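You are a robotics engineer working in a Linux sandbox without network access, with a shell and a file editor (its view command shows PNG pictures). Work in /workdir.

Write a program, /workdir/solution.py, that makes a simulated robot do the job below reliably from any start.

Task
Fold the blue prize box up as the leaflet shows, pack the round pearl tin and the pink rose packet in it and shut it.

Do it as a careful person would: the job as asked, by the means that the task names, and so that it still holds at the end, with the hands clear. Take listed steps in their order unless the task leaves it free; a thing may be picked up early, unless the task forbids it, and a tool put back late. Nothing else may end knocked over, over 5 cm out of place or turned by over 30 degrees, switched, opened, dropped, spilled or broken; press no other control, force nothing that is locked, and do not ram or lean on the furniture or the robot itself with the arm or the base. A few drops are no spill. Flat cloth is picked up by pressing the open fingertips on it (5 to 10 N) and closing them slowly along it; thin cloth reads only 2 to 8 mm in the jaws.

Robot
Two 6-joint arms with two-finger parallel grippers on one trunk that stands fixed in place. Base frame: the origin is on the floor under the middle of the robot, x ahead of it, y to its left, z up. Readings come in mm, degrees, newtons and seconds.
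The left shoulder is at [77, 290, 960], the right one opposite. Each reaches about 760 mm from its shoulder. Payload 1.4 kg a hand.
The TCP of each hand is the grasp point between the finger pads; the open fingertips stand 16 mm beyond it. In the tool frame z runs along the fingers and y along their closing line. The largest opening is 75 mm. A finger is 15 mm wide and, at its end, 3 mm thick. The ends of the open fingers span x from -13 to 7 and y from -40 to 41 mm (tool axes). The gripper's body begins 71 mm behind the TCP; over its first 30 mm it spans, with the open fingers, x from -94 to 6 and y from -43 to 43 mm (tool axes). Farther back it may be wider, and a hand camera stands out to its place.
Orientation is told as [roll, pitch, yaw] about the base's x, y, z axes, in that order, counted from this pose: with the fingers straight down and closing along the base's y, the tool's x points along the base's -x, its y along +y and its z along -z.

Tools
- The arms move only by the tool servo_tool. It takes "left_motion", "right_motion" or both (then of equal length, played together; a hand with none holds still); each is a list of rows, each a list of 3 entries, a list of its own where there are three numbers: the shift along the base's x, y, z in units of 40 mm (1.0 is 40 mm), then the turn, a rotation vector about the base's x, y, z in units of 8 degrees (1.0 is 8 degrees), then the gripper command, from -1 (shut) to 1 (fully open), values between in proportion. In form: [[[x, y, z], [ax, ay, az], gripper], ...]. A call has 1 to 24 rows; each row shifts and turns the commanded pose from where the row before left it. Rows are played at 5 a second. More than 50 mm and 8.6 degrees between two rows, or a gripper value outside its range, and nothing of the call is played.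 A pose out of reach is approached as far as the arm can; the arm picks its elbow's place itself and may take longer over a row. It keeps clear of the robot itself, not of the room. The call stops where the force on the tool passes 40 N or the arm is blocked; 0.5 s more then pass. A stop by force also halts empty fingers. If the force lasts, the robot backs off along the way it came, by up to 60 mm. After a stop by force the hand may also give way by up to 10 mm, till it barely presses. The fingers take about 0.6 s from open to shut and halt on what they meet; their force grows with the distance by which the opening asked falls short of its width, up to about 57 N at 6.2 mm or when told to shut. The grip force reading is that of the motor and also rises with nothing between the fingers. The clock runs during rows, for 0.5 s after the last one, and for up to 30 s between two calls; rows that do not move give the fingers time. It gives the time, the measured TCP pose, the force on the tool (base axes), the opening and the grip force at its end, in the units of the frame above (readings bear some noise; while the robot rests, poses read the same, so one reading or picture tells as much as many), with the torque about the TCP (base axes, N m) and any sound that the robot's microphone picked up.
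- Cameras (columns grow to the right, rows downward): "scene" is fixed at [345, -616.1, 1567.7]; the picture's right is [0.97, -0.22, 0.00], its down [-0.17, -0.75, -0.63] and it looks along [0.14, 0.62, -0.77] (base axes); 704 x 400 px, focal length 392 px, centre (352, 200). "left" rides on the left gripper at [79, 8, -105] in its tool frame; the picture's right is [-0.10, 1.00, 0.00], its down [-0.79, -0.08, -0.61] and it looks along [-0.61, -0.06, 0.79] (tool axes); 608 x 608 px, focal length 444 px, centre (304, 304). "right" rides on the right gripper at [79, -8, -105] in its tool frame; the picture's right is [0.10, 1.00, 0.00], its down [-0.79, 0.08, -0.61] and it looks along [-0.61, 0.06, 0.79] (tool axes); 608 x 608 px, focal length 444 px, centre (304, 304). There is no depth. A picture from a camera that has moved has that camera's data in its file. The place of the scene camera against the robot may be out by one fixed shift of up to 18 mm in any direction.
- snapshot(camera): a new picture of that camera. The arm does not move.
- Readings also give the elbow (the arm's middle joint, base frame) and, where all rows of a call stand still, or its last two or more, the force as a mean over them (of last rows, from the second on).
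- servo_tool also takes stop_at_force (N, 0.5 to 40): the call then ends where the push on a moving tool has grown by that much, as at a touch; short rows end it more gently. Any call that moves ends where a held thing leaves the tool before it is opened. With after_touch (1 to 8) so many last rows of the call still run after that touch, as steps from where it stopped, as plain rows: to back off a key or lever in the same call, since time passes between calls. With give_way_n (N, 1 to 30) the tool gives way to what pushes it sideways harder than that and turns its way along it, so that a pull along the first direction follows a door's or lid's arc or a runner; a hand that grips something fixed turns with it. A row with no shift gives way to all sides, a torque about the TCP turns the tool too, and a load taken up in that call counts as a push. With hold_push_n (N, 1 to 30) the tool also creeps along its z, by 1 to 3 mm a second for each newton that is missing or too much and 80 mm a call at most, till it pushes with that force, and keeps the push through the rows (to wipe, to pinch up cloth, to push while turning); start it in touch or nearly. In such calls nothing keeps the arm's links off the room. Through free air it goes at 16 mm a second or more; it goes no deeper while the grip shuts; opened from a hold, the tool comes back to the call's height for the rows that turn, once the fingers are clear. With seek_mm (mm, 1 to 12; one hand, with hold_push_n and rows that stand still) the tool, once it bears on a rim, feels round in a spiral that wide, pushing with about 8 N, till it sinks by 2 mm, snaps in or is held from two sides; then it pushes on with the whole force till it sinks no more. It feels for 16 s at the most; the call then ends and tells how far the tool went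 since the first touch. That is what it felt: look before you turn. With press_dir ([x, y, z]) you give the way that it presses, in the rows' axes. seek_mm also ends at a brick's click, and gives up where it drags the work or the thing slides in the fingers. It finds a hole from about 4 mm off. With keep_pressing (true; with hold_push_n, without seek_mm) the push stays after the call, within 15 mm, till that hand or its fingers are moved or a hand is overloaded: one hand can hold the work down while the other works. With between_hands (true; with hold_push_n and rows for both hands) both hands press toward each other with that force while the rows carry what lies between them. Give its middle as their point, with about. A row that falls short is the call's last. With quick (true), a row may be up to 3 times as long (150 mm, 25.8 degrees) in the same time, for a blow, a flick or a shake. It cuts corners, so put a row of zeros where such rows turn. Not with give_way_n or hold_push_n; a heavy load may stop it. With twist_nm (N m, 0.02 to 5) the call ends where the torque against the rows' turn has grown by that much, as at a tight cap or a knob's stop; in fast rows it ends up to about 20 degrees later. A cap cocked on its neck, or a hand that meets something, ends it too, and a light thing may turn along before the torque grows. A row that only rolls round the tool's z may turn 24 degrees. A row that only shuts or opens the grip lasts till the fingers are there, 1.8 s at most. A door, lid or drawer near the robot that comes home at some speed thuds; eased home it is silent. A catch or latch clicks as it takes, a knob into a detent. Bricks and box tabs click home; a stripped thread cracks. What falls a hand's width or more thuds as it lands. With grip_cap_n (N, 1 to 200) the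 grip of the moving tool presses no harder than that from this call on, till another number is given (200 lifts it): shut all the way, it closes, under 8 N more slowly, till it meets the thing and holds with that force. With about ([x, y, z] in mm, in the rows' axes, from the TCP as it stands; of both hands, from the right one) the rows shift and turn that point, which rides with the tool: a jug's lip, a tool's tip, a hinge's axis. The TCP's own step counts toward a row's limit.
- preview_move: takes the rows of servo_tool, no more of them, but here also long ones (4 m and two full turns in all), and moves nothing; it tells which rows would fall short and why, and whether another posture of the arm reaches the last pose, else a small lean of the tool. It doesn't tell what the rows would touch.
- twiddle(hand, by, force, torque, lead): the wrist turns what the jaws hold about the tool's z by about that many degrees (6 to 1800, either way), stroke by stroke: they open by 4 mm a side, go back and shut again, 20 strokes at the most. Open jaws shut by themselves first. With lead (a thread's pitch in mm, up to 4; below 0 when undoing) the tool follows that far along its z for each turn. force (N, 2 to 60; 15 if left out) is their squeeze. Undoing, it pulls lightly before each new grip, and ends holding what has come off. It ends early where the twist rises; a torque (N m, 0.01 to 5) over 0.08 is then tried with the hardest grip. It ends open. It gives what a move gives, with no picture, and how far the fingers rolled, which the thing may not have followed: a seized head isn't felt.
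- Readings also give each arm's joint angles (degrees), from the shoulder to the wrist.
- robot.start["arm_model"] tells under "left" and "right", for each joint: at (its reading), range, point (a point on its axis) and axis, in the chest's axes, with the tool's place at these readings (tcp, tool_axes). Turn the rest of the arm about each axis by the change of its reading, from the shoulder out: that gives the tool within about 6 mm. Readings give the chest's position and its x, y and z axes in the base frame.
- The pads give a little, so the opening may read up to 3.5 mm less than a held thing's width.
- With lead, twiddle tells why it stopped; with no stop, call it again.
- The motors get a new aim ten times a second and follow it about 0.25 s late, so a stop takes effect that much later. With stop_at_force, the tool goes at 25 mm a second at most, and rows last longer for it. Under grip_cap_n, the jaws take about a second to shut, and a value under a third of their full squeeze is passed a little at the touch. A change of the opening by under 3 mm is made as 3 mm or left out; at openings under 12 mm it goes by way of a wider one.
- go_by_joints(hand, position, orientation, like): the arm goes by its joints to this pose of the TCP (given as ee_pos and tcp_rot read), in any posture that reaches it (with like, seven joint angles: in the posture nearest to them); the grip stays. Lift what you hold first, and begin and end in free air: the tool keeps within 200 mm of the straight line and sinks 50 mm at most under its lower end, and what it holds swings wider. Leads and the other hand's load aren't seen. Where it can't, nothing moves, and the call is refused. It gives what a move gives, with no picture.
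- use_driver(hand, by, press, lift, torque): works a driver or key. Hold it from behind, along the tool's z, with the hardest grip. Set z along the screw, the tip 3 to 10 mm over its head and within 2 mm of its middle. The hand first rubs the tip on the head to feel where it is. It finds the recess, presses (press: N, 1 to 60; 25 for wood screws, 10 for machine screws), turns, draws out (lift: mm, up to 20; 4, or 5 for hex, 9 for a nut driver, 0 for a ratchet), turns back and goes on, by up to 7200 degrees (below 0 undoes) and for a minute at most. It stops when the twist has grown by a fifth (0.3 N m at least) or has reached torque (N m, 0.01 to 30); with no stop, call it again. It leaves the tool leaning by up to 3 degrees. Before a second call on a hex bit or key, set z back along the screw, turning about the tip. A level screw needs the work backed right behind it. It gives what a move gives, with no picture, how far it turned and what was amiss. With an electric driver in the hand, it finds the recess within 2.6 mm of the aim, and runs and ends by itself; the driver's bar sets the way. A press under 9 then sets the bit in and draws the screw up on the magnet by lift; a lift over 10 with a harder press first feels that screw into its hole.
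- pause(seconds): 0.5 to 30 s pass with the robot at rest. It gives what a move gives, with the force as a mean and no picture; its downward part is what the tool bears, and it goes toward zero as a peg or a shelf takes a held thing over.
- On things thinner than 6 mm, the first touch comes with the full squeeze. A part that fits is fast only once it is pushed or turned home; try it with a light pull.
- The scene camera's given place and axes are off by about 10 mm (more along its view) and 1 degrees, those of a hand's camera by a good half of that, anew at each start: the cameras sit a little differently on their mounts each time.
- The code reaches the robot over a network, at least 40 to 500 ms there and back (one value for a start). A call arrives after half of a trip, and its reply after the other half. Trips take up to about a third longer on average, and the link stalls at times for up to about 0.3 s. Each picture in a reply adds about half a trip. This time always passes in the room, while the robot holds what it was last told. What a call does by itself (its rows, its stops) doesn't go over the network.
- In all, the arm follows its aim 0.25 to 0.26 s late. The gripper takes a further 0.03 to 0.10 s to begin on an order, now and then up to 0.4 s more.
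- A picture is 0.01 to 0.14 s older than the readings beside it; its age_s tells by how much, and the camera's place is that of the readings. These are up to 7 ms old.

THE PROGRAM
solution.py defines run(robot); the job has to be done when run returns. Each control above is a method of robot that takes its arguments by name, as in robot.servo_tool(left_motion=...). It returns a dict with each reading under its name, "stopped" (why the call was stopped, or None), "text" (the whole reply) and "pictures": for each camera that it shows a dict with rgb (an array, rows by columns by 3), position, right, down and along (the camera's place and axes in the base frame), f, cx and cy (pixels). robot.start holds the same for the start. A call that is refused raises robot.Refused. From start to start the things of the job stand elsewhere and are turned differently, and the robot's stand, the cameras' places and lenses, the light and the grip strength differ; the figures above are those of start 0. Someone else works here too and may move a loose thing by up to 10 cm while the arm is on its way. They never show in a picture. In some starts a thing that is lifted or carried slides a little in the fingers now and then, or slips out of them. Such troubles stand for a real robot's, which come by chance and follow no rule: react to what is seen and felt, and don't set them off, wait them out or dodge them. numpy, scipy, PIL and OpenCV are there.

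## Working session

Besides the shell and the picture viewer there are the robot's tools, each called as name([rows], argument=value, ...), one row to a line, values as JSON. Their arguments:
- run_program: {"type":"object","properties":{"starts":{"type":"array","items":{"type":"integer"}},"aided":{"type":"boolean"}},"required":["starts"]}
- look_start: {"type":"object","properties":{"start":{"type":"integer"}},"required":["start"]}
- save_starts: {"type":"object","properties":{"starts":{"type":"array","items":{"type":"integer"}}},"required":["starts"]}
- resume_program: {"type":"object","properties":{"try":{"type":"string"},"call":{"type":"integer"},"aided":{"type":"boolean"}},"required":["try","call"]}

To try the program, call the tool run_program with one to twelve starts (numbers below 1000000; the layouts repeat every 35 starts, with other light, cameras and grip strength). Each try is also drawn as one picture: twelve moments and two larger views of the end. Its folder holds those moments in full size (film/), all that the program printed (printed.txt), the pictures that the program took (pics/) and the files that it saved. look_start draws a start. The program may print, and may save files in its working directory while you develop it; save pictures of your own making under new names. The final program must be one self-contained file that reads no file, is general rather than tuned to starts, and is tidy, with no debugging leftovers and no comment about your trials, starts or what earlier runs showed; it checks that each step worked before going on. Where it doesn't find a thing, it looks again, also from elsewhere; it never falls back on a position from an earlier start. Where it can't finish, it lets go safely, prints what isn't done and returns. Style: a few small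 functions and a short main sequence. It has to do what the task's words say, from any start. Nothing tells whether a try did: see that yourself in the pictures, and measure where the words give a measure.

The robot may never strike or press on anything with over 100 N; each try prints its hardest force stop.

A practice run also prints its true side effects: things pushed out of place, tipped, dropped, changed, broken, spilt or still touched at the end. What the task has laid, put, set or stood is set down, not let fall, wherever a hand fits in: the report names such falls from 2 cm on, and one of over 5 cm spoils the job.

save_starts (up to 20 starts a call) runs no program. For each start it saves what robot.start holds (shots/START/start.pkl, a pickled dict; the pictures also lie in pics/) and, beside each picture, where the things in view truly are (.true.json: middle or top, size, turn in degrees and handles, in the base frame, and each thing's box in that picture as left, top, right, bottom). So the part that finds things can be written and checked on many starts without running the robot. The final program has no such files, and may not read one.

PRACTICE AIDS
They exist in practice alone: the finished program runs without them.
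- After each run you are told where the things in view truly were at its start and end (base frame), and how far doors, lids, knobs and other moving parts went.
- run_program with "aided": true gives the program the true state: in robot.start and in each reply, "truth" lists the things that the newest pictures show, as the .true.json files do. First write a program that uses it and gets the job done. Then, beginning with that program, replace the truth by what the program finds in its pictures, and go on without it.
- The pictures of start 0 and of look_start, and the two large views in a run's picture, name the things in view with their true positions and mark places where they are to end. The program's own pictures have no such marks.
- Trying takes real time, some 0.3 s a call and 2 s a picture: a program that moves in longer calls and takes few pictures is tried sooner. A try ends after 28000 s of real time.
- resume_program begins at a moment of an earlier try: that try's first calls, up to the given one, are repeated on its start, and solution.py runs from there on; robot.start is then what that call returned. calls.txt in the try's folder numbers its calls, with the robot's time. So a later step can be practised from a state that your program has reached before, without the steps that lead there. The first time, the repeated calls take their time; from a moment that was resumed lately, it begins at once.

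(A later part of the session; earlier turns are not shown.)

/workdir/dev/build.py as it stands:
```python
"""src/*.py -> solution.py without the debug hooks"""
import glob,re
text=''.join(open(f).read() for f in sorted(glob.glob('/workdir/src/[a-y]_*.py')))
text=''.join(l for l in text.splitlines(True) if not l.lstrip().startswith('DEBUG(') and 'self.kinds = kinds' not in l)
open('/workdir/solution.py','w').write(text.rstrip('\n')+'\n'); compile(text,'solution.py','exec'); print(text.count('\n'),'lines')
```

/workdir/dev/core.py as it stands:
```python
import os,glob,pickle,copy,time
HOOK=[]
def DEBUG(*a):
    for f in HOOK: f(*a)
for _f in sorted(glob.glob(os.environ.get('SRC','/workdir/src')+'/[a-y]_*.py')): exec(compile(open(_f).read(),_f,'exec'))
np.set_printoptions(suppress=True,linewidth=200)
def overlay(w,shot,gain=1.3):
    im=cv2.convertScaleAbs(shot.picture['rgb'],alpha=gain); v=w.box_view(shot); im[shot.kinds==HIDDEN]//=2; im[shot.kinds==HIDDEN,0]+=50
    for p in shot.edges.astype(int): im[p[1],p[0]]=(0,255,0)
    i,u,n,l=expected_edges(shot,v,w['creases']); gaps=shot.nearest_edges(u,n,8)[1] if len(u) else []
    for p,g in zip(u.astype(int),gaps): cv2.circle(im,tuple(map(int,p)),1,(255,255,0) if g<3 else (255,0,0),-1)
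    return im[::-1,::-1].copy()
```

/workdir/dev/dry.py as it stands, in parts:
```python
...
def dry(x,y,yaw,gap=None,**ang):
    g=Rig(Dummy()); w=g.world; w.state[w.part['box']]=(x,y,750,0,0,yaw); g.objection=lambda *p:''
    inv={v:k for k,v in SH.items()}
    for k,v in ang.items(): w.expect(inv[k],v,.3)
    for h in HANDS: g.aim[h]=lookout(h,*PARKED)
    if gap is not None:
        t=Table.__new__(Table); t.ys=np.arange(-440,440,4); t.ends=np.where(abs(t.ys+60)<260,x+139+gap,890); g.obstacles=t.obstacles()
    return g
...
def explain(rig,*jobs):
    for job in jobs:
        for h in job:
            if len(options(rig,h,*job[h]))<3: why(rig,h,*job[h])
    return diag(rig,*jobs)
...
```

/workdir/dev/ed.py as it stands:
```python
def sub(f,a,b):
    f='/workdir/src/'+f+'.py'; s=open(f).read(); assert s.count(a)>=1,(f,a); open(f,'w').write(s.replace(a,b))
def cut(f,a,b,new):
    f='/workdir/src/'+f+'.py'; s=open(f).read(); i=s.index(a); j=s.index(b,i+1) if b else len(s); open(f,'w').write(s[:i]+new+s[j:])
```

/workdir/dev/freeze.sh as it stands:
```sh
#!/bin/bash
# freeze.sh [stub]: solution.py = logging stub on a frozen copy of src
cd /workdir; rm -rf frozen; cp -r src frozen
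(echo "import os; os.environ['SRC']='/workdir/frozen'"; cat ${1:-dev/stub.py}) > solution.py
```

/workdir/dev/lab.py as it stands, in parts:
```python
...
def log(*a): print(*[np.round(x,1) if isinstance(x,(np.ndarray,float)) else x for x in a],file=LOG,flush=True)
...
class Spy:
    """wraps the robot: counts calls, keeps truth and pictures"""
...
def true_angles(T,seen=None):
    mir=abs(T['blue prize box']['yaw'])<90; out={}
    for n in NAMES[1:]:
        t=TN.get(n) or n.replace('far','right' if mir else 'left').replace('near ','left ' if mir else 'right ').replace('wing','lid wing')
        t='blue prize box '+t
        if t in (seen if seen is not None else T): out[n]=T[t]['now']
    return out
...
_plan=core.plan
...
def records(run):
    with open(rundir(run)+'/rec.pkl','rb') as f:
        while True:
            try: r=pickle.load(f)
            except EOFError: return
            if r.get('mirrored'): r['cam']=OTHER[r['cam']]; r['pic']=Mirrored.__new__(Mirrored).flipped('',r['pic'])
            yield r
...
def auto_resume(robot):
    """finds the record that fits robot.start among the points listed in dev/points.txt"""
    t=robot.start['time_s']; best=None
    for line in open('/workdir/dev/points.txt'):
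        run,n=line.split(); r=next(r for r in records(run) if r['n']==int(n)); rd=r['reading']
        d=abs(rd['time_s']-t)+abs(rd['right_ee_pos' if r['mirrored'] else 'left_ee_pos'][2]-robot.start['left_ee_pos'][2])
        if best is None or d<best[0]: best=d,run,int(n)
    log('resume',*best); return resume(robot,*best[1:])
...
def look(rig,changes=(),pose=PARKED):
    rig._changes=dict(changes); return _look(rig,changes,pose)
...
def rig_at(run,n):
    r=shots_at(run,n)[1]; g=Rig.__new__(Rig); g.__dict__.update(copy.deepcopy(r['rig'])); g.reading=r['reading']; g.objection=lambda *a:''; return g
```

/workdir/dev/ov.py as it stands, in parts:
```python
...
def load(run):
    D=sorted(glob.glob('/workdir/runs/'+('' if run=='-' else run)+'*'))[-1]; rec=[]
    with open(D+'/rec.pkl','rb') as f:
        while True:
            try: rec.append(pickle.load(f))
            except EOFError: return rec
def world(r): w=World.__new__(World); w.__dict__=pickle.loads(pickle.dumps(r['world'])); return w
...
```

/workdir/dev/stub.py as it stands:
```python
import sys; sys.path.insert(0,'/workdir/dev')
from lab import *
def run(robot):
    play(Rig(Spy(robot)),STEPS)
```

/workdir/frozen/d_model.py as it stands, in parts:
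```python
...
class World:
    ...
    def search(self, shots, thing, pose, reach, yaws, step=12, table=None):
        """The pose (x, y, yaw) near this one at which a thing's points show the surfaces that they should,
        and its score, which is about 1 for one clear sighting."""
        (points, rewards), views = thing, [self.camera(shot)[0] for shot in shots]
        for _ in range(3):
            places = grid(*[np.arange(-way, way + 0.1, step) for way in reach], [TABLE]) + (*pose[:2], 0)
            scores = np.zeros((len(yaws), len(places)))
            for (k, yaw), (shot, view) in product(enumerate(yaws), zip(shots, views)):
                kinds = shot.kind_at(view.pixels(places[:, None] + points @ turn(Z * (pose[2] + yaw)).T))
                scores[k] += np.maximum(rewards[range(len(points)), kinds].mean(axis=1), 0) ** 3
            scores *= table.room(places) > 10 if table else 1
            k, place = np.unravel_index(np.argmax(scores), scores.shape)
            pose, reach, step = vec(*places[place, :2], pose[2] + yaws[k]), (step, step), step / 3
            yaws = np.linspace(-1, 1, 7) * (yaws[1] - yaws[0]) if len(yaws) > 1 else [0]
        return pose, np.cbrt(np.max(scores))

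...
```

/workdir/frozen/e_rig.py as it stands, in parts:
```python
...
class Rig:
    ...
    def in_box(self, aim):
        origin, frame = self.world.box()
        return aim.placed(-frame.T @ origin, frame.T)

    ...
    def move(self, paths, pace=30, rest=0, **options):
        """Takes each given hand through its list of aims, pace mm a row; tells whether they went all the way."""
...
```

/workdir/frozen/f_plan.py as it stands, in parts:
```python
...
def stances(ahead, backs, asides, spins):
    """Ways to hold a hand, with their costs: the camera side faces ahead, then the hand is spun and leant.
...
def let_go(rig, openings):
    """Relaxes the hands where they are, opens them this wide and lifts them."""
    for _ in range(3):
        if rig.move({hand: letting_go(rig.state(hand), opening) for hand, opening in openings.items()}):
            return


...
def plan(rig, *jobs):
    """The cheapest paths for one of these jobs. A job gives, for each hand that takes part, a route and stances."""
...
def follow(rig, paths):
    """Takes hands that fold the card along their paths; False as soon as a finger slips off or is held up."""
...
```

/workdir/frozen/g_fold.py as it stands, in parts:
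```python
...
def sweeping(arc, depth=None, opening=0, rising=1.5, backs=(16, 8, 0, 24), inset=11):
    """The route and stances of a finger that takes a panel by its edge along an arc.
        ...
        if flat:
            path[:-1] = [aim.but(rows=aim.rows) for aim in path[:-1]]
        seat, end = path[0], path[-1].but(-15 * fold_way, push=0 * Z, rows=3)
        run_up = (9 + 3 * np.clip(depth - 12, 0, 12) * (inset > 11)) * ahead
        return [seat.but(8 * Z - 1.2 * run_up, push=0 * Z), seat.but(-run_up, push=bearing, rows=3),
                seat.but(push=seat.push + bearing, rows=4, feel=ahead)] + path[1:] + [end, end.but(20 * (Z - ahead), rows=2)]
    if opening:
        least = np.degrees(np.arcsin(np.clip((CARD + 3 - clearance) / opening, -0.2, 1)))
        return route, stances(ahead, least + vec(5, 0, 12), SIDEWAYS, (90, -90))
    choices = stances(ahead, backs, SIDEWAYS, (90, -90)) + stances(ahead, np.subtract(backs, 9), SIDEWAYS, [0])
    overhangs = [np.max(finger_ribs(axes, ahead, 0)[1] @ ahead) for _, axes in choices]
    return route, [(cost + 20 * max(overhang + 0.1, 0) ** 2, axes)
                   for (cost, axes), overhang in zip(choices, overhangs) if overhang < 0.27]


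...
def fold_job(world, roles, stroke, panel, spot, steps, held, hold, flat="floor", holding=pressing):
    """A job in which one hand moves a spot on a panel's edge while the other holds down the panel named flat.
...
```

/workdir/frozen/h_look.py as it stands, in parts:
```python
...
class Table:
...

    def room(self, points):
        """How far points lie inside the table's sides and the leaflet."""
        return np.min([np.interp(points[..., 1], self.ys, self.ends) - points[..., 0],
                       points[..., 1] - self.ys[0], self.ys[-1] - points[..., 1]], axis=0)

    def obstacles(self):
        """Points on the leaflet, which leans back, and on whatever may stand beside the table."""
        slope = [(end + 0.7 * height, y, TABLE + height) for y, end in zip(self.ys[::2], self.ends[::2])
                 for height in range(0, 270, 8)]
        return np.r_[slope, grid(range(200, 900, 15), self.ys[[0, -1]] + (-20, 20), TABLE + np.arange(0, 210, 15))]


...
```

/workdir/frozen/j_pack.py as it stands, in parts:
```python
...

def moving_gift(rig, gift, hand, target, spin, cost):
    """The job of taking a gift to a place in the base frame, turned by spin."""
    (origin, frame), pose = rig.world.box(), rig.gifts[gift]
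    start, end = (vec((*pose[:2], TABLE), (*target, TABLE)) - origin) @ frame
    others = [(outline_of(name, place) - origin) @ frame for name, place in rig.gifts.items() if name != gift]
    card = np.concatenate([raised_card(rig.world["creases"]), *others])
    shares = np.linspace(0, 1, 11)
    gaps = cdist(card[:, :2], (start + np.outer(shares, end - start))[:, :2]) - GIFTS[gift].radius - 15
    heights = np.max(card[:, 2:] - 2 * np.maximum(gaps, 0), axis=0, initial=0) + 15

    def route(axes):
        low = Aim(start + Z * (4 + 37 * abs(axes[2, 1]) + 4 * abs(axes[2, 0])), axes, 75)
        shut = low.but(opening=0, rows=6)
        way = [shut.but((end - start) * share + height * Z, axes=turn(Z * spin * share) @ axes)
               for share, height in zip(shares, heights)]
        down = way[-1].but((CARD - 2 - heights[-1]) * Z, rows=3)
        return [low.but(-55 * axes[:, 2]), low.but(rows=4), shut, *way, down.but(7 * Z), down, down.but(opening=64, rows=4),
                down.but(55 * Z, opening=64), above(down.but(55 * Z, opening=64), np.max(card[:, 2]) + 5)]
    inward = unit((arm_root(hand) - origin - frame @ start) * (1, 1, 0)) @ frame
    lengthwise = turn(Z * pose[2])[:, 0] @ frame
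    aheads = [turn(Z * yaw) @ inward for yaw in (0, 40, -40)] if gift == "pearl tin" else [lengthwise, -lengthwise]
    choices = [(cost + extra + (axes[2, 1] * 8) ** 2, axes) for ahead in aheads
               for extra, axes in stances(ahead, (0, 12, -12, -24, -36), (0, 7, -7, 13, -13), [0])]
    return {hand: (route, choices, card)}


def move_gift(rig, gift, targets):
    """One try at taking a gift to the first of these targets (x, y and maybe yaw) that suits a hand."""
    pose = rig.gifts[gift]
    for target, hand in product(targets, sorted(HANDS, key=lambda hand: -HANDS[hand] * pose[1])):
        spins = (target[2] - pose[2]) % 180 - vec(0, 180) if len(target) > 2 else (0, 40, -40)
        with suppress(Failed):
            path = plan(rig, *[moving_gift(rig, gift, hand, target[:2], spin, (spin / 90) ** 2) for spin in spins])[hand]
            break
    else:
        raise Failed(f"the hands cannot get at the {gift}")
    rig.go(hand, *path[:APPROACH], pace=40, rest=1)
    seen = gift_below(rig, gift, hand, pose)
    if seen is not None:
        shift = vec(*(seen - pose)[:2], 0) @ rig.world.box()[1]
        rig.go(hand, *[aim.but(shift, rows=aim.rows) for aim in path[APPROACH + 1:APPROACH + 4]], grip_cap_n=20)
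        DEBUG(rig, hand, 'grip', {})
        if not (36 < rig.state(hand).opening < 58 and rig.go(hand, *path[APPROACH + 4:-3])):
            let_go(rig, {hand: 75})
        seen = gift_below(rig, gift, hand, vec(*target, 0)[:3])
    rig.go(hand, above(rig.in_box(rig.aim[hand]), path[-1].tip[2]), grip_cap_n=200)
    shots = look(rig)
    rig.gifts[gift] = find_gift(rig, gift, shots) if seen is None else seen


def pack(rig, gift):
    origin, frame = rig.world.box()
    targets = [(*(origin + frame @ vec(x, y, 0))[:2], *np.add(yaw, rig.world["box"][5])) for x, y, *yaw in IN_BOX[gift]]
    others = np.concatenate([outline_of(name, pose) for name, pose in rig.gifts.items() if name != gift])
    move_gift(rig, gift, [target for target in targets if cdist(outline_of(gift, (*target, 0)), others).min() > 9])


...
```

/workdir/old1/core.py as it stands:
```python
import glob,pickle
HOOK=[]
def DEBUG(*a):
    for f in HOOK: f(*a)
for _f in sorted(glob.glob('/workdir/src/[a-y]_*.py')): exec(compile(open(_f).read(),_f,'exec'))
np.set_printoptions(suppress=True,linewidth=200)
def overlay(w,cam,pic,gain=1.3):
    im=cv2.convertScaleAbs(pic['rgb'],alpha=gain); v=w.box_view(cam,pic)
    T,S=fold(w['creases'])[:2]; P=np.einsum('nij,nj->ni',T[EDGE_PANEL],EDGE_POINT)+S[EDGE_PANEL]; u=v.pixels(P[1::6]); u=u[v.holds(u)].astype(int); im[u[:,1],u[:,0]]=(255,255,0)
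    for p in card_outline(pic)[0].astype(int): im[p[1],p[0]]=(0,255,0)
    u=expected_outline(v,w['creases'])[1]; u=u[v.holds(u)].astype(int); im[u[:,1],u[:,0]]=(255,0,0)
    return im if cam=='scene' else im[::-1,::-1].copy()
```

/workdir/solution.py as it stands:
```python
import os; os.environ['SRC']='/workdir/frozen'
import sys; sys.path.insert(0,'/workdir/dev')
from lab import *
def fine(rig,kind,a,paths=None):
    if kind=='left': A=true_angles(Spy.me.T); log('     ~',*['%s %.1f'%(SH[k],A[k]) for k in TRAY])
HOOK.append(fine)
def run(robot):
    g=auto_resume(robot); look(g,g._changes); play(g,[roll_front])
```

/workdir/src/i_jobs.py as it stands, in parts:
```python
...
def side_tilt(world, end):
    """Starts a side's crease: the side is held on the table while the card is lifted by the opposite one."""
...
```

```bash
cd /workdir && bash dev/B 077; for n in 1 2 3; do bash dev/S 077_start1 'far side' $n; done; for n in 1 2; do bash dev/S 077_start5 'far side' $n; done
```

```text
## 077_start0: survey 0.99,mv,mv,E334,FS,FS,NS,FFE,FBE,mv,NFE,NBE,locking the front wall,CLICK,mv,FW,FW,NW,mv,back,flap,back,pack-tin,pack-packet,lid,DONE, 367  front=90 rim=81 inner=98 back=88 lid=94 flap=86 FS=90 FFE=90 FBE=90 FW=100 NS=90 NFE=90 NBE=89 NW=93 x=440 y=82 yaw=-4 real 749 s 
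## 077_start1: survey 0.98,aside-tin,mv,mv,E234,FS,FS,FS,FS,NS,FS,NS,FFE,RESYNC left [-4.9  3.2 -1.2],FBE,NFE,NBE,RESYNC right [-3.9  3.3  3.3],locking the front wall,locking the front wall,locking the front wall,locking the front wall,locking the front wall,FAILED locking the front wall did not come off, 279  front=90 rim=74 inner=104 FS=88 FFE=90 FBE=86 NS=90 NFE=90 NBE=90 x=386 y=9 real 571 s 
## 077_start10: survey 0.99,aside-tin,aside-tin,mv,E186,FS,FS,FS,NS,FS,RESYNC left [-3.1  1.   5.2],NS,FFE,FBE,mv,NFE,NBE,locking the front wall,CLICK,mv,FW,NW,FW,NW,back,flap,back,pack-tin,pack-tin,pack-packet,FAILED the hands cannot get at the rose packet, 408  front=89 rim=83 inner=96 back=44 lid=13 flap=70 FS=89 FFE=90 FBE=85 FW=101 NS=90 NFE=90 NBE=87 NW=100 x=393 y=78 yaw=-2 real 928 s 
## 077_start2: survey 0.99,mv,mv,E286,FS,FS,NS,FFE,FBE,NFE,NBE,locking the front wall,CLICK,mv,FW,FW,NW,back,flap,back,pack-tin,pack-tin,pack-packet,RESYNC right [-7.   0.5  1. ],lid,DONE, 363  front=90 rim=82 inner=98 back=88 lid=94 flap=85 FS=90 FFE=90 FBE=90 FW=101 NS=91 NFE=90 NBE=90 NW=94 x=381 y=107 yaw=6 real 871 s 
## 077_start3: survey 0.98,mv,mv,mv,E230,FS,FS,NS,FS,NS,NS,FFE,FBE,NFE,NBE,locking the front wall,locking the front wall,locking the front wall,locking the front wall,locking the front wall,FAILED locking the front wall did not come off, 263  front=90 rim=73 inner=105 FS=88 FFE=90 FBE=86 NS=91 NFE=90 NBE=87 x=387 y=9 real 641 s 
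## 077_start4: survey 0.99,aside-tin,mv,mv,E178,FS,FS,NS,FS,NS,FFE,FBE,mv,NFE,NBE,locking the front wall,CLICK,mv,FW,NW,FW,NW,back,flap,back,pack-tin,pack-packet,lid,DONE, 407  front=90 rim=80 inner=99 back=88 lid=93 flap=86 FS=89 FFE=90 FBE=90 FW=100 NS=90 NFE=90 NBE=89 NW=96 x=399 y=92 yaw=-3 real 863 s 
## 077_start5: survey 0.99,aside-tin,mv,E194,FS,FS,FS,NS,FS,NS,FFE,FBE,mv,NFE,NBE,locking the front wall,CLICK,mv,FW,NW,FW,NW,back,flap,back,pack-tin,pack-packet,lid,DONE, 404  front=90 rim=82 inner=97 back=87 lid=93 flap=86 FS=89 FFE=90 FBE=90 FW=97 NS=90 NFE=90 NBE=89 NW=93 x=382 y=94 real 888 s 
## 077_start6: survey 0.99,aside-packet,mv,mv,E274,FS,FS,NS,FFE,FBE,NFE,NBE,mv,RESYNC left [-1.5  0.3  6. ],locking the front wall,locking the front wall,locking the front wall,locking the front wall,locking the front wall,FAILED locking the front wall did not come off, 236  front=90 rim=74 inner=105 FS=88 FFE=90 FBE=86 NS=91 NFE=90 NBE=89 x=395 y=5 real 506 s 
## 077_start8: survey 0.99,aside-tin,mv,mv,E334,FS,FS,NS,FFE,FBE,mv,NFE,NBE,mv,locking the front wall,locking the front wall,locking the front wall,mv,locking the front wall,locking the front wall,FAILED locking the front wall did not come off, 319  front=52 rim=39 inner=71 FS=83 FFE=85 FBE=87 NS=82 NFE=90 NBE=88 x=417 y=-26 yaw=3 real 719 s 
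## 077_start9: survey 0.99,survey 0.99,mv,mv,mv,E238,FS,FS,FS,NS,FS,NS,FFE,FBE,mv,RESYNC right [ 0.5 -5.2  5.2],NFE,NBE,locking the front wall,CLICK,mv,FW,NW,FW,NW,RESYNC left [-5.8 -1.6 -0. ],back,flap,back,pack-tin,pack-packet,lid,DONE, 434  front=90 rim=80 inner=99 back=88 lid=94 flap=85 FS=90 FFE=90 FBE=86 FW=101 NS=90 NFE=90 NBE=89 NW=97 x=386 y=83 yaw=-2 real 892 s 
== 55 folding the far side t=92
 plan 5s r lean(-16,-10) yaw 93 o75 l lean(-0,30) yaw -0 o0
3 m(-3,4,-4) r(-101,-34,15) l(103,15,3) y=18 yaw=1
12 m(-15,-1,-2) r(-78,-29,73) l(103,16,3)
16 m(-1,-0,0) r(-116,-30,92) l(105,12,86)
look 67 0.93 (396,13,0) e(-3,-5,-1.0)
== 67 folding the far side t=116
 plan 3s r lean(-16,-10) yaw 93 o75 l lean(-0,30) yaw -0 o0
3 m(-4,3,-4) r(-100,-33,15) l(104,16,2) x=400
12 m(-14,-2,-4) r(-78,-28,75) l(104,16,3)
16 m(-0,-1,0) r(-116,-29,92) l(105,13,87)
look 78 0.93 (397,11,1) e(-3,-6,-0.5)
== 78 folding the far side t=139
 plan 4s r lean(-9,-10) yaw 92 o75 l lean(-0,30) yaw -0 o0
3 m(-3,5,-3) r(-99,-35,10) l(103,15,3) y=16
12 m(-17,-2,-3) r(-74,-28,70) l(103,15,3) FS=2 tilt=2
16 m(-1,-1,0) r(-115,-29,87) l(107,11,88) FS=5 tilt=0
look 88 0.93 (397,11,1) e(-3,-5,-1.1) FS=5
== 41 folding the far side t=79
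 plan 11s l lean(-9,10) yaw -92 o75 r lean(-0,-30) yaw -0 o0
3 m(-1,2,1) l(-102,28,6) r(99,-13,2)
12 m(-18,7,-4) l(-76,23,71) r(99,-13,1)
16 m(-0,2,-1) l(-118,28,88) r(104,-13,87)
look 53 0.95 (377,4,-3) e(3,-14,-1.9)
== 53 folding the far side t=106
 plan 6s l lean(-9,10) yaw -92 o75 r lean(-0,-30) yaw -0 o0
3 m(-1,3,1) l(-102,27,6) r(100,-13,1)
12 m(-18,6,-4) l(-76,24,71) r(99,-13,1) FS=2 x=373 y=19 tilt=2
16 m(-1,2,-1) l(-117,28,88) r(104,-12,88) FS=5 tilt=0
look 65 0.95 (377,5,-3) e(4,-14,-2.1) FS=5
```

```bash
cd /workdir && grep -n '^look\|^==' runs/077_start1/log.txt | sed -n 6,12p; grep '^look\|^==' runs/077_start5/log.txt | sed -n 6,10p; cat > dev/x_pry.py <<'EOF'
import sys; sys.path.insert(0,'/workdir/dev')
from lab import *
def tilt(world,press,back,aside):
    steps=[({'far side':a,'near side':0.42*a},0.2*(a>0)+1.7*a/26,press,r) for a,r in ((0,3),(4,1),(13,1),(22,1))]
    def stroke(arc):
        route,ch=sweeping(arc,opening=75); return route,stances(X,[back],[aside,-aside],(90,-90))
    return [fold_job(world,roles,stroke,'near side',(-139.4,30*HANDS[roles[0]]),steps,(105,15*HANDS[roles[1]]),12,'far side') for roles in ROLES[1:]]
def run(robot):
    g=auto_resume(robot); look(g,g._changes); HOOK.clear()
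    for press,back,aside in ((6,16,10),(4,16,10),(6,9,10),(4,9,10),(3,9,10),(6,4.5,10),(4,4.5,10),(4,9,0),(4,9,20),(4,16,0)):
        try: P=core._plan(g,*tilt(g.world,press,back,aside)) if 0 else lab._plan(g,*tilt(g.world,press,back,aside))
        except Failed: log(press,back,aside,'no plan'); continue
        g.move({h:p[:APPROACH] for h,p in P.items()},pace=40,rest=1)
        follow(g,{h:p[APPROACH:-4] for h,p in P.items()}); out=[]; t0=g.reading['time_s']
        for k in range(7):
            A=true_angles(Spy.me.T); out.append('%.1fs:%.0f/%.0f'%(g.reading['time_s']-t0,A['far side'],A['near side']))
            if A['far side']<3: break
            g.go('left',g.in_box(g.aim['left']).but())
        log(press,back,aside,*out); let_go(g,{'left':0,'right':75})
import lab
EOF
printf '077_start1 55\n077_start5 41\n' > dev/points.txt; bash dev/freeze.sh dev/x_pry.py
```

```text
12:look 29 0.98 (382,-82,-29) e(-1,-4,-0.5)
13:== 29 moving the box t=47
19:look 43 0.99 (398,-3,-8) e(-2,-3,-0.6)
20:== 43 moving the box t=73
26:look 55 0.99 (397,15,-0) e(-2,-4,-0.4)
28:== 55 folding the far side t=92
36:look 67 0.93 (396,13,0) e(-3,-5,-1.0)
look 29 0.99 (320,-26,-6) e(3,-11,-2.2)
== 29 moving the box t=58
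look 41 0.99 (378,4,-3) e(4,-14,-1.9)
== 41 folding the far side t=79
look 53 0.95 (377,4,-3) e(3,-14,-1.9)
```

resume_program(try="077_start1", call=55, aided=true)

```text
start 1: the program ran to its end; ended at 237 s after 121 calls; force stops 0; side effects: none; picture: runs/088_start1/film.png
truly, at the start (base frame, mm): blue prize box middle [383.0, -78.0, 751.0], turned 151.0 degrees; round pearl tin middle [453.0, 231.0, 760.0], turned -177.0 degrees; blue prize box inside top [383.0, -80.0, 753.0], turned 151.0 degrees; pink rose packet middle [453.0, -501.0, 760.0], turned 139.0 degrees; blue prize box back wall middle [332.0, -171.0, 751.0], turned to -0.0 degrees (shut 90.0, open 0.0); blue prize box lid middle [284.0, -259.0, 751.0], turned to -0.0 degrees (shut 90.0, open 0.0); blue prize box right back ear middle [232.0, -115.0, 751.0], turned to 0.0 degrees (shut 90.0, open 0.0); blue prize box right lid wing middle [190.0, -211.0, 751.0], turned to 0.0 degrees (shut 90.0, open 0.0); blue prize box left back ear middle [434.0, -226.0, 751.0], turned to 0.0 degrees (shut 90.0, open 0.0); blue prize box left lid wing middle [375.0, -313.0, 751.0], turned to 0.0 degrees (shut 90.0, open 0.0); blue prize box right side middle [282.0, -22.0, 751.0], turned to 0.0 degrees (shut 90.0, open 0.0); blue prize box lid flap middle [237.0, -343.0, 751.0], turned to 0.0 degrees (shut 90.0, open 0.0); blue prize box left side middle [485.0, -134.0, 751.0], turned to 0.0 degrees (shut 90.0, open 0.0); blue prize box front wall middle [435.0, 14.0, 751.0], turned to -0.0 degrees (shut 90.0, open 0.0); blue prize box right front ear middle [334.0, 72.0, 751.0], turned to -0.0 degrees (shut 90.0, open 0.0); blue prize box wall top middle [448.0, 38.0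, 751.0], turned to -0.0 degrees (shut 90.0, open 0.0)
truly, at the end (base frame, mm): blue prize box middle [411.0, 10.0, 751.0], turned -176.0 degrees; round pearl tin middle [488.0, 282.0, 760.0], turned -177.0 degrees; blue prize box inside top [411.0, 9.0, 753.0], turned -176.0 degrees; pink rose packet middle [453.0, -501.0, 760.0], turned 139.0 degrees; blue prize box left side middle [526.0, 17.0, 754.0], turned to 6.4 degrees (shut 90.0, open 0.0); blue prize box left front ear middle [519.0, 125.0, 755.0], turned to 0.7 degrees (shut 90.0, open 0.0); blue prize box right side middle [295.0, 3.0, 752.0], turned to 0.9 degrees (shut 90.0, open 0.0); blue prize box right back ear middle [302.0, -102.0, 752.0], turned to 0.1 degrees (shut 90.0, open 0.0); blue prize box front wall middle [404.0, 116.0, 752.0], turned to 0.3 degrees (shut 90.0, open 0.0); blue prize box left back ear middle [532.0, -88.0, 754.0], turned to 0.3 degrees (shut 90.0, open 0.0); blue prize box wall top middle [403.0, 143.0, 752.0], turned to 0.1 degrees (shut 90.0, open 0.0); blue prize box back wall middle [417.0, -95.0, 751.0], turned to -0.0 degrees (shut 90.0, open 0.0); blue prize box right front ear middle [289.0, 111.0, 752.0], turned to 0.2 degrees (shut 90.0, open 0.0); blue prize box inner wall middle [401.0, 170.0, 752.0], turned to 0.2 degrees (shut 90.0, open 0.0); blue prize box right lid wing middle [318.0, -205.0, 752.0], turned to 0.6 degrees (shut 90.0, open 0.0); blue prize box lid middle [423.0, -196.0, 751.0], turned to -0.0 degrees (shut 90.0, open 0.0)
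truly, parts that move: blue prize box back wall turns from 90 (shut) to 0 (open) degrees: -0 at the start, -0.3 to 6.5 on the way, -0 at the end; blue prize box lid turns from 90 (shut) to 0 (open) degrees: -0 at the start, -0.1 to 2.5 on the way, -0 at the end; blue prize box right back ear turns from 90 (shut) to 0 (open) degrees: 0 at the start, -0.3 to 0.1 on the way, 0.1 at the end; blue prize box right lid wing turns from 90 (shut) to 0 (open) degrees: 0 at the start, 0 to 0.7 on the way, 0.6 at the end; blue prize box left back ear turns from 90 (shut) to 0 (open) degrees: 0 at the start, 0 to 0.4 on the way, 0.3 at the end; blue prize box left lid wing turns from 90 (shut) to 0 (open) degrees: 0 at the start, 0 to 1.3 on the way, 1.3 at the end; blue prize box right side turns from 90 (shut) to 0 (open) degrees: 0 at the start, -0.1 to 4.3 on the way, 0.9 at the end; blue prize box lid flap turns from 90 (shut) to 0 (open) degrees: 0 at the start, 0 to 0.4 on the way, 0.4 at the end
```

```bash
cd /workdir && bash dev/G
```

```text
resume 0.3 077_start1 55
look 58 0.99 (397,15,-0) e(-2,-4,-0.4)
6 16 10 0.0s:-0/0
4 16 10 0.0s:-0/0
6 9 10 0.0s:21/4 0.8s:21/4 1.6s:21/4 2.4s:21/4 3.2s:21/4 4.0s:21/4 4.8s:21/4
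4 9 10 0.0s:23/3 0.8s:23/3 1.6s:23/3 2.5s:23/3 3.3s:23/3 4.1s:23/3 4.9s:23/3
3 9 10 0.0s:2/1
6 4.5 10 0.0s:23/3 0.8s:23/3 1.6s:23/3 2.4s:23/3 3.2s:23/3 4.0s:23/3 4.8s:23/3
4 4.5 10 0.0s:5/1 0.8s:5/1 1.6s:5/1 2.4s:5/1 3.2s:5/1 4.0s:5/1 4.8s:5/1
4 9 0 0.0s:4/1 0.8s:4/1 1.6s:4/1 2.4s:4/1 3.2s:4/1 4.0s:4/1 4.8s:4/1
4 9 20 0.0s:6/1 0.8s:6/1 1.6s:6/1 2.4s:6/1 3.1s:6/1 4.0s:6/1 4.9s:6/1
4 16 0 0.0s:2/1
```

```bash
cd /workdir/dev && python - <<'EOF'
from ed import *
sub('g_fold','least + vec(5, 0, 12), SIDEWAYS','least + (vec(1, 0, 3) if flat else vec(5, 0, 12)), SIDEWAYS')
from dry import *
for x in (360,380,400,425):
    g=dry(x,15,0,gap=40); print(x,explain(g,*side_tilt(g.world,'far')))
EOF
bash S 077_start10 'packing the pearl' 1;  bash S 077_start2 'packing the pearl' 1; grep -A12 'aside' ../runs/077_start10/log.txt | grep -v '?' | head -24 | cut -c1-150; grep -A14 'packing the pearl' ../runs/077_start2/log.txt | tail -12 | cut -c1-150
```

```text
360 l:15 r:32 maxgap 94 cost 2.0 (-4,10)-91 | (-0,-20)28 || r:12 l:43 maxgap 99 cost 1.6 (-4,-10)91 | (-0,20)-28
380 l:14 r:23 maxgap 93 cost 2.1 (-5,10)-91 | (-0,-30)-0 || r:12 l:35 maxgap 93 cost 1.7 (-7,-10)91 | (-0,20)-0
400 l:12 r:11 maxgap 85 cost 2.9 (-7,10)-91 | (-0,-30)56 || r:12 l:23 maxgap 93 cost 2.2 (-7,-10)91 | (-0,30)-56
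    right lean(-0,-40) yaw -24 lead=7@1 table=9@1 q3=9@2
    right lean(-0,-30) yaw -56 lead=5@1 table=14@1 q3=14@2
425 l:12 r:2 maxgap 83 cost 4.3 (-7,10)-91 | (-0,-40)-24 || r:12 l:10 maxgap 83 cost 3.4 (-5,-20)92 | (-0,30)-90
== 386 packing the pearl tin t=816
 plan 3s l lean(-13,3) yaw -44 o75
gift 389 tin 0.75 (519,255,0) e(-5,3,-51)
grip l(129,177,12) o 48.2 back=44
   ! 391 ['stopped in row 5 (left hand): the held thing left the tool
gift 394 tin 0.11 (382,74,0) e(-124,-154,-53)
look 398 0.84 (390,80,-1) e(-3,2,0.6) NW=95/100
== 300 packing the pearl tin t=714
 plan 3s l lean(-24,4) yaw -11 o75
gift 303 tin 0.72 (633,207,0) e(12,-30,-8)
grip l(248,113,6) o 47.9 back=44
   ! 305 ['stopped in row 9 (left hand): the held thing left the tool
gift 308 tin 0.10 (414,113,0) e(-94,-85,12)
look 312 0.81 (387,87,3) e(6,-16,-3.3)
== 31 putting the pearl tin aside t=53
 plan 3s l lean(-0,-0) yaw -11 o75
gift 34 tin 0.86 (393,241,0) e(-5,3,-49)
35 . grip l(-7,328,0) x=405 y=-90
gift 37 tin 0.03 (395,275,0) e(-61,80,-51)
look 41 0.98 (405,-87,1) e(0,3,0.2)
gift 41 tin 0.80 (453,198,0) e(-3,3,-51)
== 41 putting the pearl tin aside t=72
 plan 9s l lean(-0,-0) yaw -56 o75
gift 44 tin 0.81 (451,197,0) e(-5,2,-51)
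45 . grip l(47,284,0) o 48.6
gift 47 tin 0.78 (519,255,0) e(-5,3,-51)
look 51 0.98 (405,-87,1) e(0,3,0.2)
== 51 moving the box t=93
 plan 5s l lean(-0,20) yaw -90 o0 r lean(-0,-20) yaw -90 o0
 glance 56 0.92 2540 (0.4,0.6,-0.3) (0.6,0.7,0.2)
57 . lag (-4,6) (-6,2) l(-27,207,6) r(-32,-129,7) x=398 y=-11
58 . lag (-2,1) (-3,-2) l(-28,212,6) r(-35,-125,7) y=-7
58 . lag (-2,1) (-3,-2) l(-28,212,6) r(-35,-125,7)
look 63 0.99 (397,-5,0) e(-0,2,0.1)
319 . grip l(138,81,9) o 48.5
gift 321 tin 0.75 (423,116,0) e(9,-19,12)
look 325 0.81 (386,88,3) e(5,-15,-3.2)
== 325 packing the rose packet t=772
 plan 2s r lean(-32,15) yaw -26 o75
gift 328 packet 0.75 (634,-425,-24) e(-30,-32,-2)
329 . grip r(229,-523,6) o 44.0
gift 332 packet 0.67 (397,58,3) e(14,-17,-2)
== 334 RESYNC right [-7.   0.5  1. ] t=805
look 337 0.79 (387,87,3) e(5,-16,-3.2)
== 337 folding the lid t=805
 plan 2s r lean(-0,-42) yaw -0 o75 l lean(-0,18) yaw 90 o70
```

```bash
cd /workdir/dev && tail -8 ../runs/077_start10/log.txt | cut -c1-150; grep table ../runs/077*/log.txt | cut -d/ -f3-; python - <<'EOF'
from dry import *
n=max(r['n'] for r in records('077_start10')); g=rig_at('077_start10',n); print(n,g.gifts)
o,f=g.world.box(); t=o+f@vec(-8,-32,0)
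for spin in (18,-162): print(explain(g,moving_gift(g,'rose packet','right',t[:2],spin,0)))
EOF
```

```text
gift 401 tin 0.75 (502,231,0) e(-4,3,-53)
402 . grip l(112,152,10) o 48.2
gift 404 tin 0.78 (430,105,0) e(-1,1,-53)
look 408 0.84 (390,80,-1) e(-3,2,0.6) NW=95/100
== 408 packing the rose packet t=859
FAILED the hands cannot get at the rose packet
408  front=89 rim=83 inner=96 back=44 lid=13 flap=70 FS=89 FFE=90 FBE=85 FW=101 NS=90 NFE=90 NBE=87 NW=100 x=393 y=78 yaw=-2
real 928 s
077_start0/log.txt:table 334 [-472  452] 684
077_start1/log.txt:table 234 [-572  344] 604
077_start10/log.txt:table 186 [-528  348] 564
077_start2/log.txt:table 286 [-596  332] 620
077_start3/log.txt:table 230 [-432  492] 584
077_start4/log.txt:table 178 [-564  344] 572
077_start5/log.txt:table 194 [-496  432] 556
077_start6/log.txt:table 274 [-472  448] 656
077_start8/log.txt:table 334 [-632  296] 696
077_start9/log.txt:table 238 [-400  528] 596
408 {'pearl tin': array([501.33333333, 230.        ,   0.        ]), 'rose packet': array([ 377.33333333, -512.66666667,   -3.33333333])}
    right lean(-34,14) yaw -2 card=-11@1 q3=25@6 q4=28@18
    right lean(-23,14) yaw -2 card=-14@1 q4=7@18 q3=8@18
r:0
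    right lean(-0,-13) yaw 178 card=-49@1 q6=-49@5 q4=-20@18
    right lean(-0,-7) yaw 178 card=-50@1 q6=-50@4 q3=-18@13
r:0
```

View /workdir/runs/077_start10/film.png

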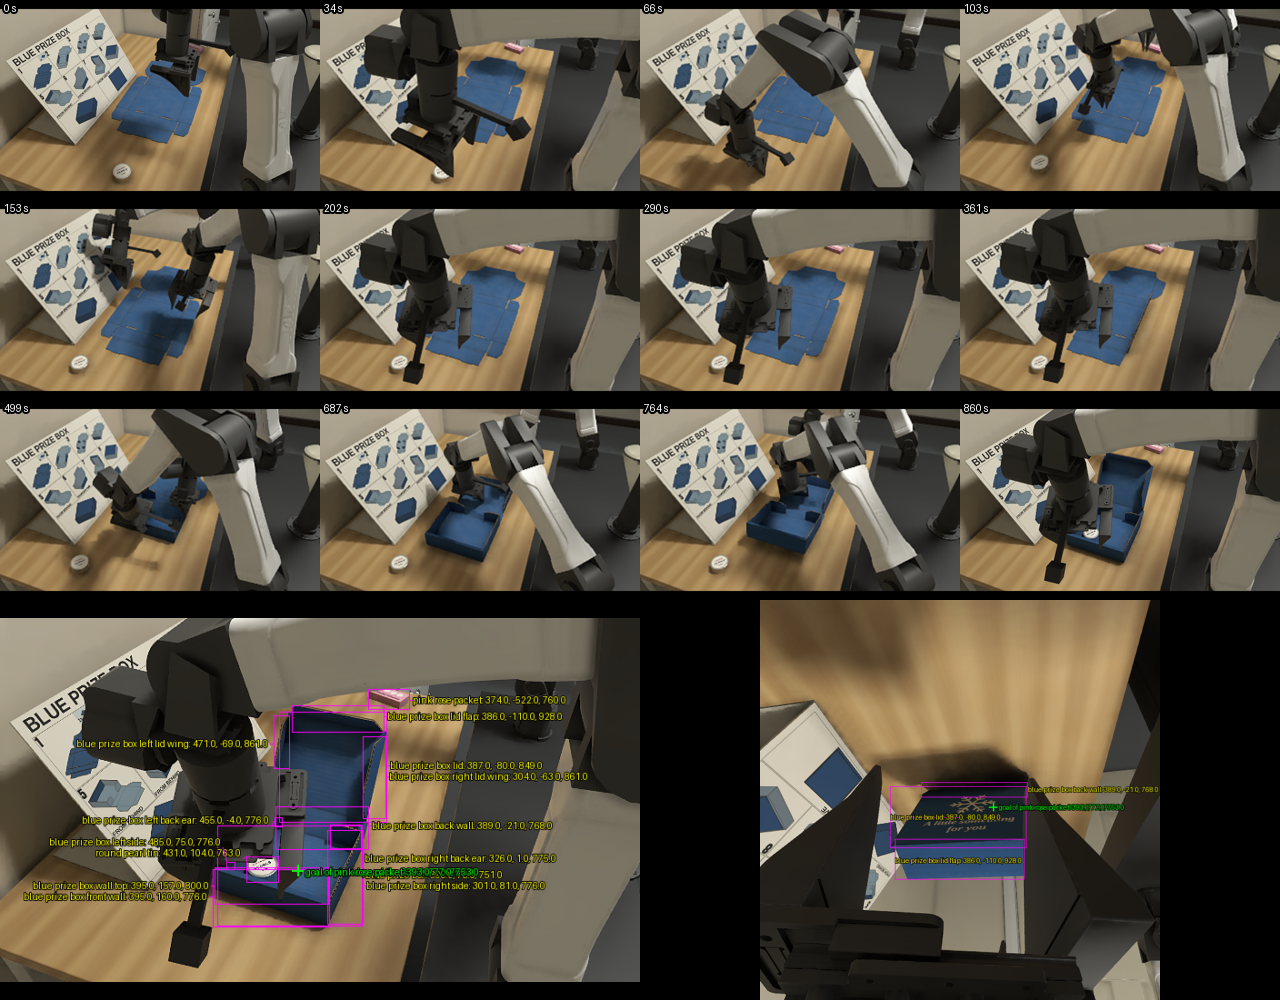

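```bash
cd /workdir/dev && ls ../shots | sort -n | tr '\n' ' '; python - <<'EOF'
from ed import *
sub('h_look','''    def room(self, points):
        """How far points lie inside the table's sides and the leaflet."""''','''    def room(self, points, slack=0):
        """How far points lie from the leaflet and from the table's sides, which are given some slack."""''')
sub('h_look','points[..., 1] - self.ys[0], self.ys[-1] - points[..., 1]]','points[..., 1] - self.ys[0] + slack, self.ys[-1] - points[..., 1] + slack]')
sub('h_look','self.ys[[0, -1]] + (-20, 20)','self.ys[[0, -1]] + (-80, 80)')
sub('d_model','table.room(places) > 10','table.room(places, 40) > 10')
import json,glob
for s in range(35):
    T={}
    for f in glob.glob(f'/workdir/shots/{s}/pics/*.true.json'):
        d=json.load(open(f))
        for t in (d if isinstance(d,list) else d['things']): T[t['name']]=t
    b=T['blue prize box']; m=-1 if abs(b['yaw'])<90 else 1
    print(s,'M' if m<0 else '',*['%s(%d,%d,%d)'%(k[-3:],T[k]['centre'][0],m*T[k]['centre'][1],(m*T[k]['yaw']+90)%180-90) for k in ('blue prize box','round pearl tin','pink rose packet') if k in T],[k for k in T if not k.startswith(('blue prize','round pe','pink rose'))])
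EOF
```

```text
0 1 2 3 4 5 6 7 8 9 10 11 12 13 14 15 16 17 18 19 20 21 22 23 24 25 26 27 28 29 30 31 32 33 34 0  box(510,30,14) tin(532,319,-54) ket(463,-365,7) []
1  box(383,-78,-29) tin(453,231,3) ket(453,-501,-41) []
2  box(470,-106,-3) tin(621,237,8) ket(664,-393,-22) []
3  box(419,14,-7) tin(435,370,-79) ket(495,-351,42) []
4  box(330,-57,2) tin(327,187,16) ket(402,-496,-70) []
5  box(317,-15,-4) tin(344,264,-54) []
6  box(426,33,-23) ket(572,-250,-22) []
7 M box(472,150,20) tin(508,-340,49) ket(642,406,85) ['cotton craft rag']
8  box(492,-114,1) tin(446,141,-61) ket(598,-521,-9) []
9 M box(413,-5,-28) tin(596,-328,4) ket(465,373,-46) []
10  box(405,-90,1) tin(398,238,49) ket(374,-522,-18) []
11  box(502,-171,-6) tin(447,175,-38) ket(619,-505,9) []
12 M box(505,108,15) tin(565,-336,-26) ket(591,391,62) []
13  box(426,100,-7) tin(486,336,73) ket(449,-298,44) []
14  box(479,1,17) tin(628,170,-21) ket(505,-481,79) ['cotton craft rag']
15  box(461,-76,5) tin(360,229,10) ket(588,-475,-86) []
16  box(475,-70,-15) tin(627,237,-63) ket(514,-497,-61) []
17  box(440,-26,11) tin(566,342,-27) ket(544,-440,51) []
18  box(478,3,6) tin(646,338,-47) ket(621,-415,-64) []
19  box(514,-109,-18) tin(587,134,21) ket(547,-498,-5) []
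20 M box(339,128,-4) tin(480,-308,-13) ket(369,413,42) ['cotton craft rag']
21  box(385,18,-2) tin(346,346,72) ket(316,-407,-75) []
22  box(464,49,8) tin(453,352,-33) ket(585,-325,-4) ['cotton craft rag']
23  box(359,52,7) tin(468,332,55) ket(343,-402,-13) []
24 M box(355,84,5) tin(452,-384,44) ket(451,356,-23) []
25  box(498,20,-2) tin(503,288,54) ket(545,-378,-27) []
26  box(374,-16,-11) tin(560,267,88) ket(480,-440,-77) []
27  box(367,124,6) tin(520,323,17) ket(367,-340,-32) []
28  box(478,-30,21) tin(520,243,38) ket(620,-405,24) []
29  box(418,34,-3) tin(476,351,-14) ket(565,-345,27) []
30  box(452,53,7) tin(632,272,51) ket(384,-359,-66) []
31  box(424,22,-26) tin(500,328,56) ket(529,-280,49) []
32  box(496,-16,-10) tin(407,246,20) ket(597,-380,-11) []
33  box(353,15,0) tin(407,306,57) ket(373,-380,72) []
34  box(448,-17,-25) tin(636,218,-21) ket(471,-374,27) []
```

```bash
cd /workdir/dev && cat > t9.py <<'EOF'
from dry import *
import json,glob
def truth(s):
    T={}
    for f in glob.glob(f'/workdir/shots/{s}/pics/*.true.json'):
        d=json.load(open(f))
        for t in (d if isinstance(d,list) else d['things']): T[t['name']]=t
    return T
if __name__=='__main__':
    for s in (7,14,20,22): print(s,truth(s)['cotton craft rag']['centre'])
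    class Got(Exception): pass
    def go(*a,**k): raise Got(a[0])
    def can(gift,pose,bx=400):
        g=dry(bx,80,0,**dict(WINGS,back=44,lid=13,flap=70)); g.go=go; g.gifts={'pearl tin':vec(bx+42,105,0),'rose packet':vec(400,-400,0)}; g.gifts[gift]=vec(*pose)
        try: pack(g,gift)
        except Got as e: return e.args[0][0]
        except Failed: return '.'
    core.plan=lab._plan
    for y in (-300,-450,-560):
        print(y,*['%d:'%x+''.join(can('rose packet',(x,y,a)) for a in range(-90,90,30)) for x in (260,320,450,600,680)],flush=True)
    for y in (-300,200,430): print(y,*['%d:'%x+can('pearl tin',(x,y,0)) for x in (220,260,320,450,600,680,730)],flush=True)
EOF
timeout 550 python t9.py
```

```text
7 [628.0, -672.0, 951.0]
14 [628.0, -772.0, 951.0]
20 [528.0, -722.0, 951.0]
22 [578.0, -672.0, 951.0]
-300 260:rrrrrr 320:rrrrrr 450:rrrrrr 600:rrrrrr 680:.rrrrr
-450 260:rrrrrr 320:rrrrrr 450:rrrrrr 600:rrrrrr 680:.rrrr.
-560 260:rrrrrr 320:rrrrrr 450:rrrrrr 600:rrrrr. 680:......
-300 220:r 260:r 320:r 450:r 600:r 680:r 730:.
200 220:l 260:l 320:l 450:l 600:l 680:l 730:.
430 220:l 260:l 320:l 450:l 600:l 680:l 730:.
```

```bash
cd /workdir/dev && python - <<'EOF'
from ed import *
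sub('j_pack','''def moving_gift(rig, gift, hand, target, spin, cost):
    """The job of taking a gift to a place in the base frame, turned by spin."""
    (origin, frame), pose = rig.world.box(), rig.gifts[gift]
''','''def moving_gift(rig, gift, hand, pose, target, spin):
    """The job of taking a gift from a pose to a place in the base frame, turned by spin."""
    origin, frame = rig.world.box()
''')
sub('j_pack','''[(cost + extra + (axes[2, 1] * 8) ** 2, axes) for ahead in aheads
               for extra, axes in stances(ahead, (0, 12, -12, -24, -36),''','''[(cost + (spin / 90) ** 2 + (axes[2, 1] * 8) ** 2, axes) for ahead in aheads
               for cost, axes in stances(ahead, (0, 12, -12, -24, -36, -48),''')
sub('j_pack','''    """One try at taking a gift to the first of these targets (x, y and maybe yaw) that suits a hand."""
    pose = rig.gifts[gift]
    for target, hand in product(targets, sorted(HANDS, key=lambda hand: -HANDS[hand] * pose[1])):
        spins = (target[2] - pose[2]) % 180 - vec(0, 180) if len(target) > 2 else (0, 40, -40)
        with suppress(Failed):
            path = plan(rig, *[moving_gift(rig, gift, hand, target[:2], spin, (spin / 90) ** 2) for spin in spins])[hand]
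''','''    """One try at taking a gift to the first of these targets (x, y and maybe yaw) that suits a hand.
    If need be it is gripped askew, and the jaws turn it straight."""
    pose = rig.gifts[gift]
    for target, skew, hand in product(targets, (0, 25, -25), sorted(HANDS, key=lambda hand: -HANDS[hand] * pose[1])):
        spins = (target[2] - pose[2] - skew) % 180 - vec(0, 180) if len(target) > 2 else (0, 40, -40)
        with suppress(Failed):
            path = plan(rig, *[moving_gift(rig, gift, hand, pose + skew * Z, target[:2], spin) for spin in spins])[hand]
''')
EOF
sed -i 's/for x in (260,320,450,600,680)/for x in (640,690)/; s/(220,260,320,450,600,680,730)/(700,730,760)/; s/^    for s in (7,14.*//' t9.py; timeout 550 python t9.py
```

```text
-300 640:rrrrrr 690:rrrrrr
-450 640:rrrrrr 690:rrrrrr
-560 640:rrrrrr 690:.rrrr.
-300 700:r 730:r 760:.
200 700:l 730:l 760:.
430 700:. 730:. 760:.
```

```bash
cd /workdir && python dev/build.py && wc -l solution.py && grep -c DEBUG solution.py; python -c "import solution"
```

```text
1778 lines
1778 solution.py
0
```

run_program(starts=[45])

```text
start 45: the program ran to its end; ended at 843 s after 412 calls; force stops 0; side effects: none; picture: runs/089_start45/film.png
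truly, at the start (base frame, mm): blue prize box middle [405.0, -90.0, 751.0], turned -179.0 degrees; round pearl tin middle [398.0, 238.0, 760.0], turned -131.0 degrees; blue prize box inside top [405.0, -92.0, 753.0], turned -179.0 degrees; pink rose packet middle [374.0, -522.0, 760.0], turned -18.0 degrees; blue prize box right front ear middle [288.0, 16.0, 751.0], turned to -0.0 degrees (shut 90.0, open 0.0); blue prize box right back ear middle [290.0, -197.0, 751.0], turned to 0.0 degrees (shut 90.0, open 0.0); blue prize box right lid wing middle [302.0, -301.0, 751.0], turned to 0.0 degrees (shut 90.0, open 0.0); blue prize box back wall middle [406.0, -196.0, 751.0], turned to -0.0 degrees (shut 90.0, open 0.0); blue prize box lid middle [407.0, -296.0, 751.0], turned to 0.0 degrees (shut 90.0, open 0.0); blue prize box right side middle [289.0, -91.0, 751.0], turned to 0.0 degrees (shut 90.0, open 0.0); blue prize box wall top middle [403.0, 43.0, 751.0], turned to -0.0 degrees (shut 90.0, open 0.0); blue prize box front wall middle [403.0, 16.0, 751.0], turned to -0.0 degrees (shut 90.0, open 0.0); blue prize box inner wall middle [403.0, 70.0, 751.0], turned to 0.0 degrees (shut 90.0, open 0.0); blue prize box lid flap middle [408.0, -392.0, 751.0], turned to 0.0 degrees (shut 90.0, open 0.0); blue prize box left lid wing middle [512.0, -298.0, 751.0], turned to 0.0 degrees (shut 90.0, open 0.0); blue prize box left back ear middle [521.0, -194.0, 751.0], turned to 0.0 degrees (shut 90.0, open 0.0)
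truly, at the end (base frame, mm): blue prize box middle [393.0, 82.0, 751.0], turned 176.0 degrees; blue prize box wall top middle [398.0, 160.0, 800.0], turned to 79.4 degrees (shut 90.0, open 0.0); blue prize box front wall middle [398.0, 164.0, 776.0], turned to 89.5 degrees (shut 90.0, open 0.0); blue prize box inner wall middle [397.0, 157.0, 777.0], turned to 99.6 degrees (shut 90.0, open 0.0); blue prize box lid flap middle [397.0, 152.0, 777.0], turned to 86.2 degrees (shut 90.0, open 0.0); blue prize box lid middle [392.0, 75.0, 798.0], turned to 93.6 degrees (shut 90.0, open 0.0); blue prize box right lid wing middle [308.0, 83.0, 780.0], turned to 97.5 degrees (shut 90.0, open 0.0); blue prize box right side middle [301.0, 88.0, 776.0], turned to 89.4 degrees (shut 90.0, open 0.0); blue prize box left side middle [484.0, 76.0, 776.0], turned to 89.4 degrees (shut 90.0, open 0.0); blue prize box back wall middle [388.0, 0.0, 776.0], turned to 87.5 degrees (shut 90.0, open 0.0); box leaflet middle [666.0, -21.0, 883.0], turned -93.0 degrees
truly, parts that move: blue prize box right front ear turns from 90 (shut) to 0 (open) degrees: -0 at the start, -6.9 to 155.5 on the way, 89.6 at the end; blue prize box right back ear turns from 90 (shut) to 0 (open) degrees: 0 at the start, -6.8 to 149.5 on the way, 89.4 at the end; blue prize box right lid wing turns from 90 (shut) to 0 (open) degrees: 0 at the start, 0 to 166.2 on the way, 97.5 at the end; blue prize box back wall turns from 90 (shut) to 0 (open) degrees: -0 at the start, -0.1 to 90.5 on the way, 87.5 at the end; blue prize box lid turns from 90 (shut) to 0 (open) degrees: 0 at the start, -1.3 to 93.6 on the way, 93.6 at the end; blue prize box right side turns from 90 (shut) to 0 (open) degrees: 0 at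 the start, -0.1 to 137.8 on the way, 89.4 at the end; blue prize box wall top turns from 90 (shut) to 0 (open) degrees: -0 at the start, -0 to 97.2 on the way, 79.4 at the end; blue prize box front wall turns from 90 (shut) to 0 (open) degrees: -0 at the start, -0.1 to 90.8 on the way, 89.5 at the end
```

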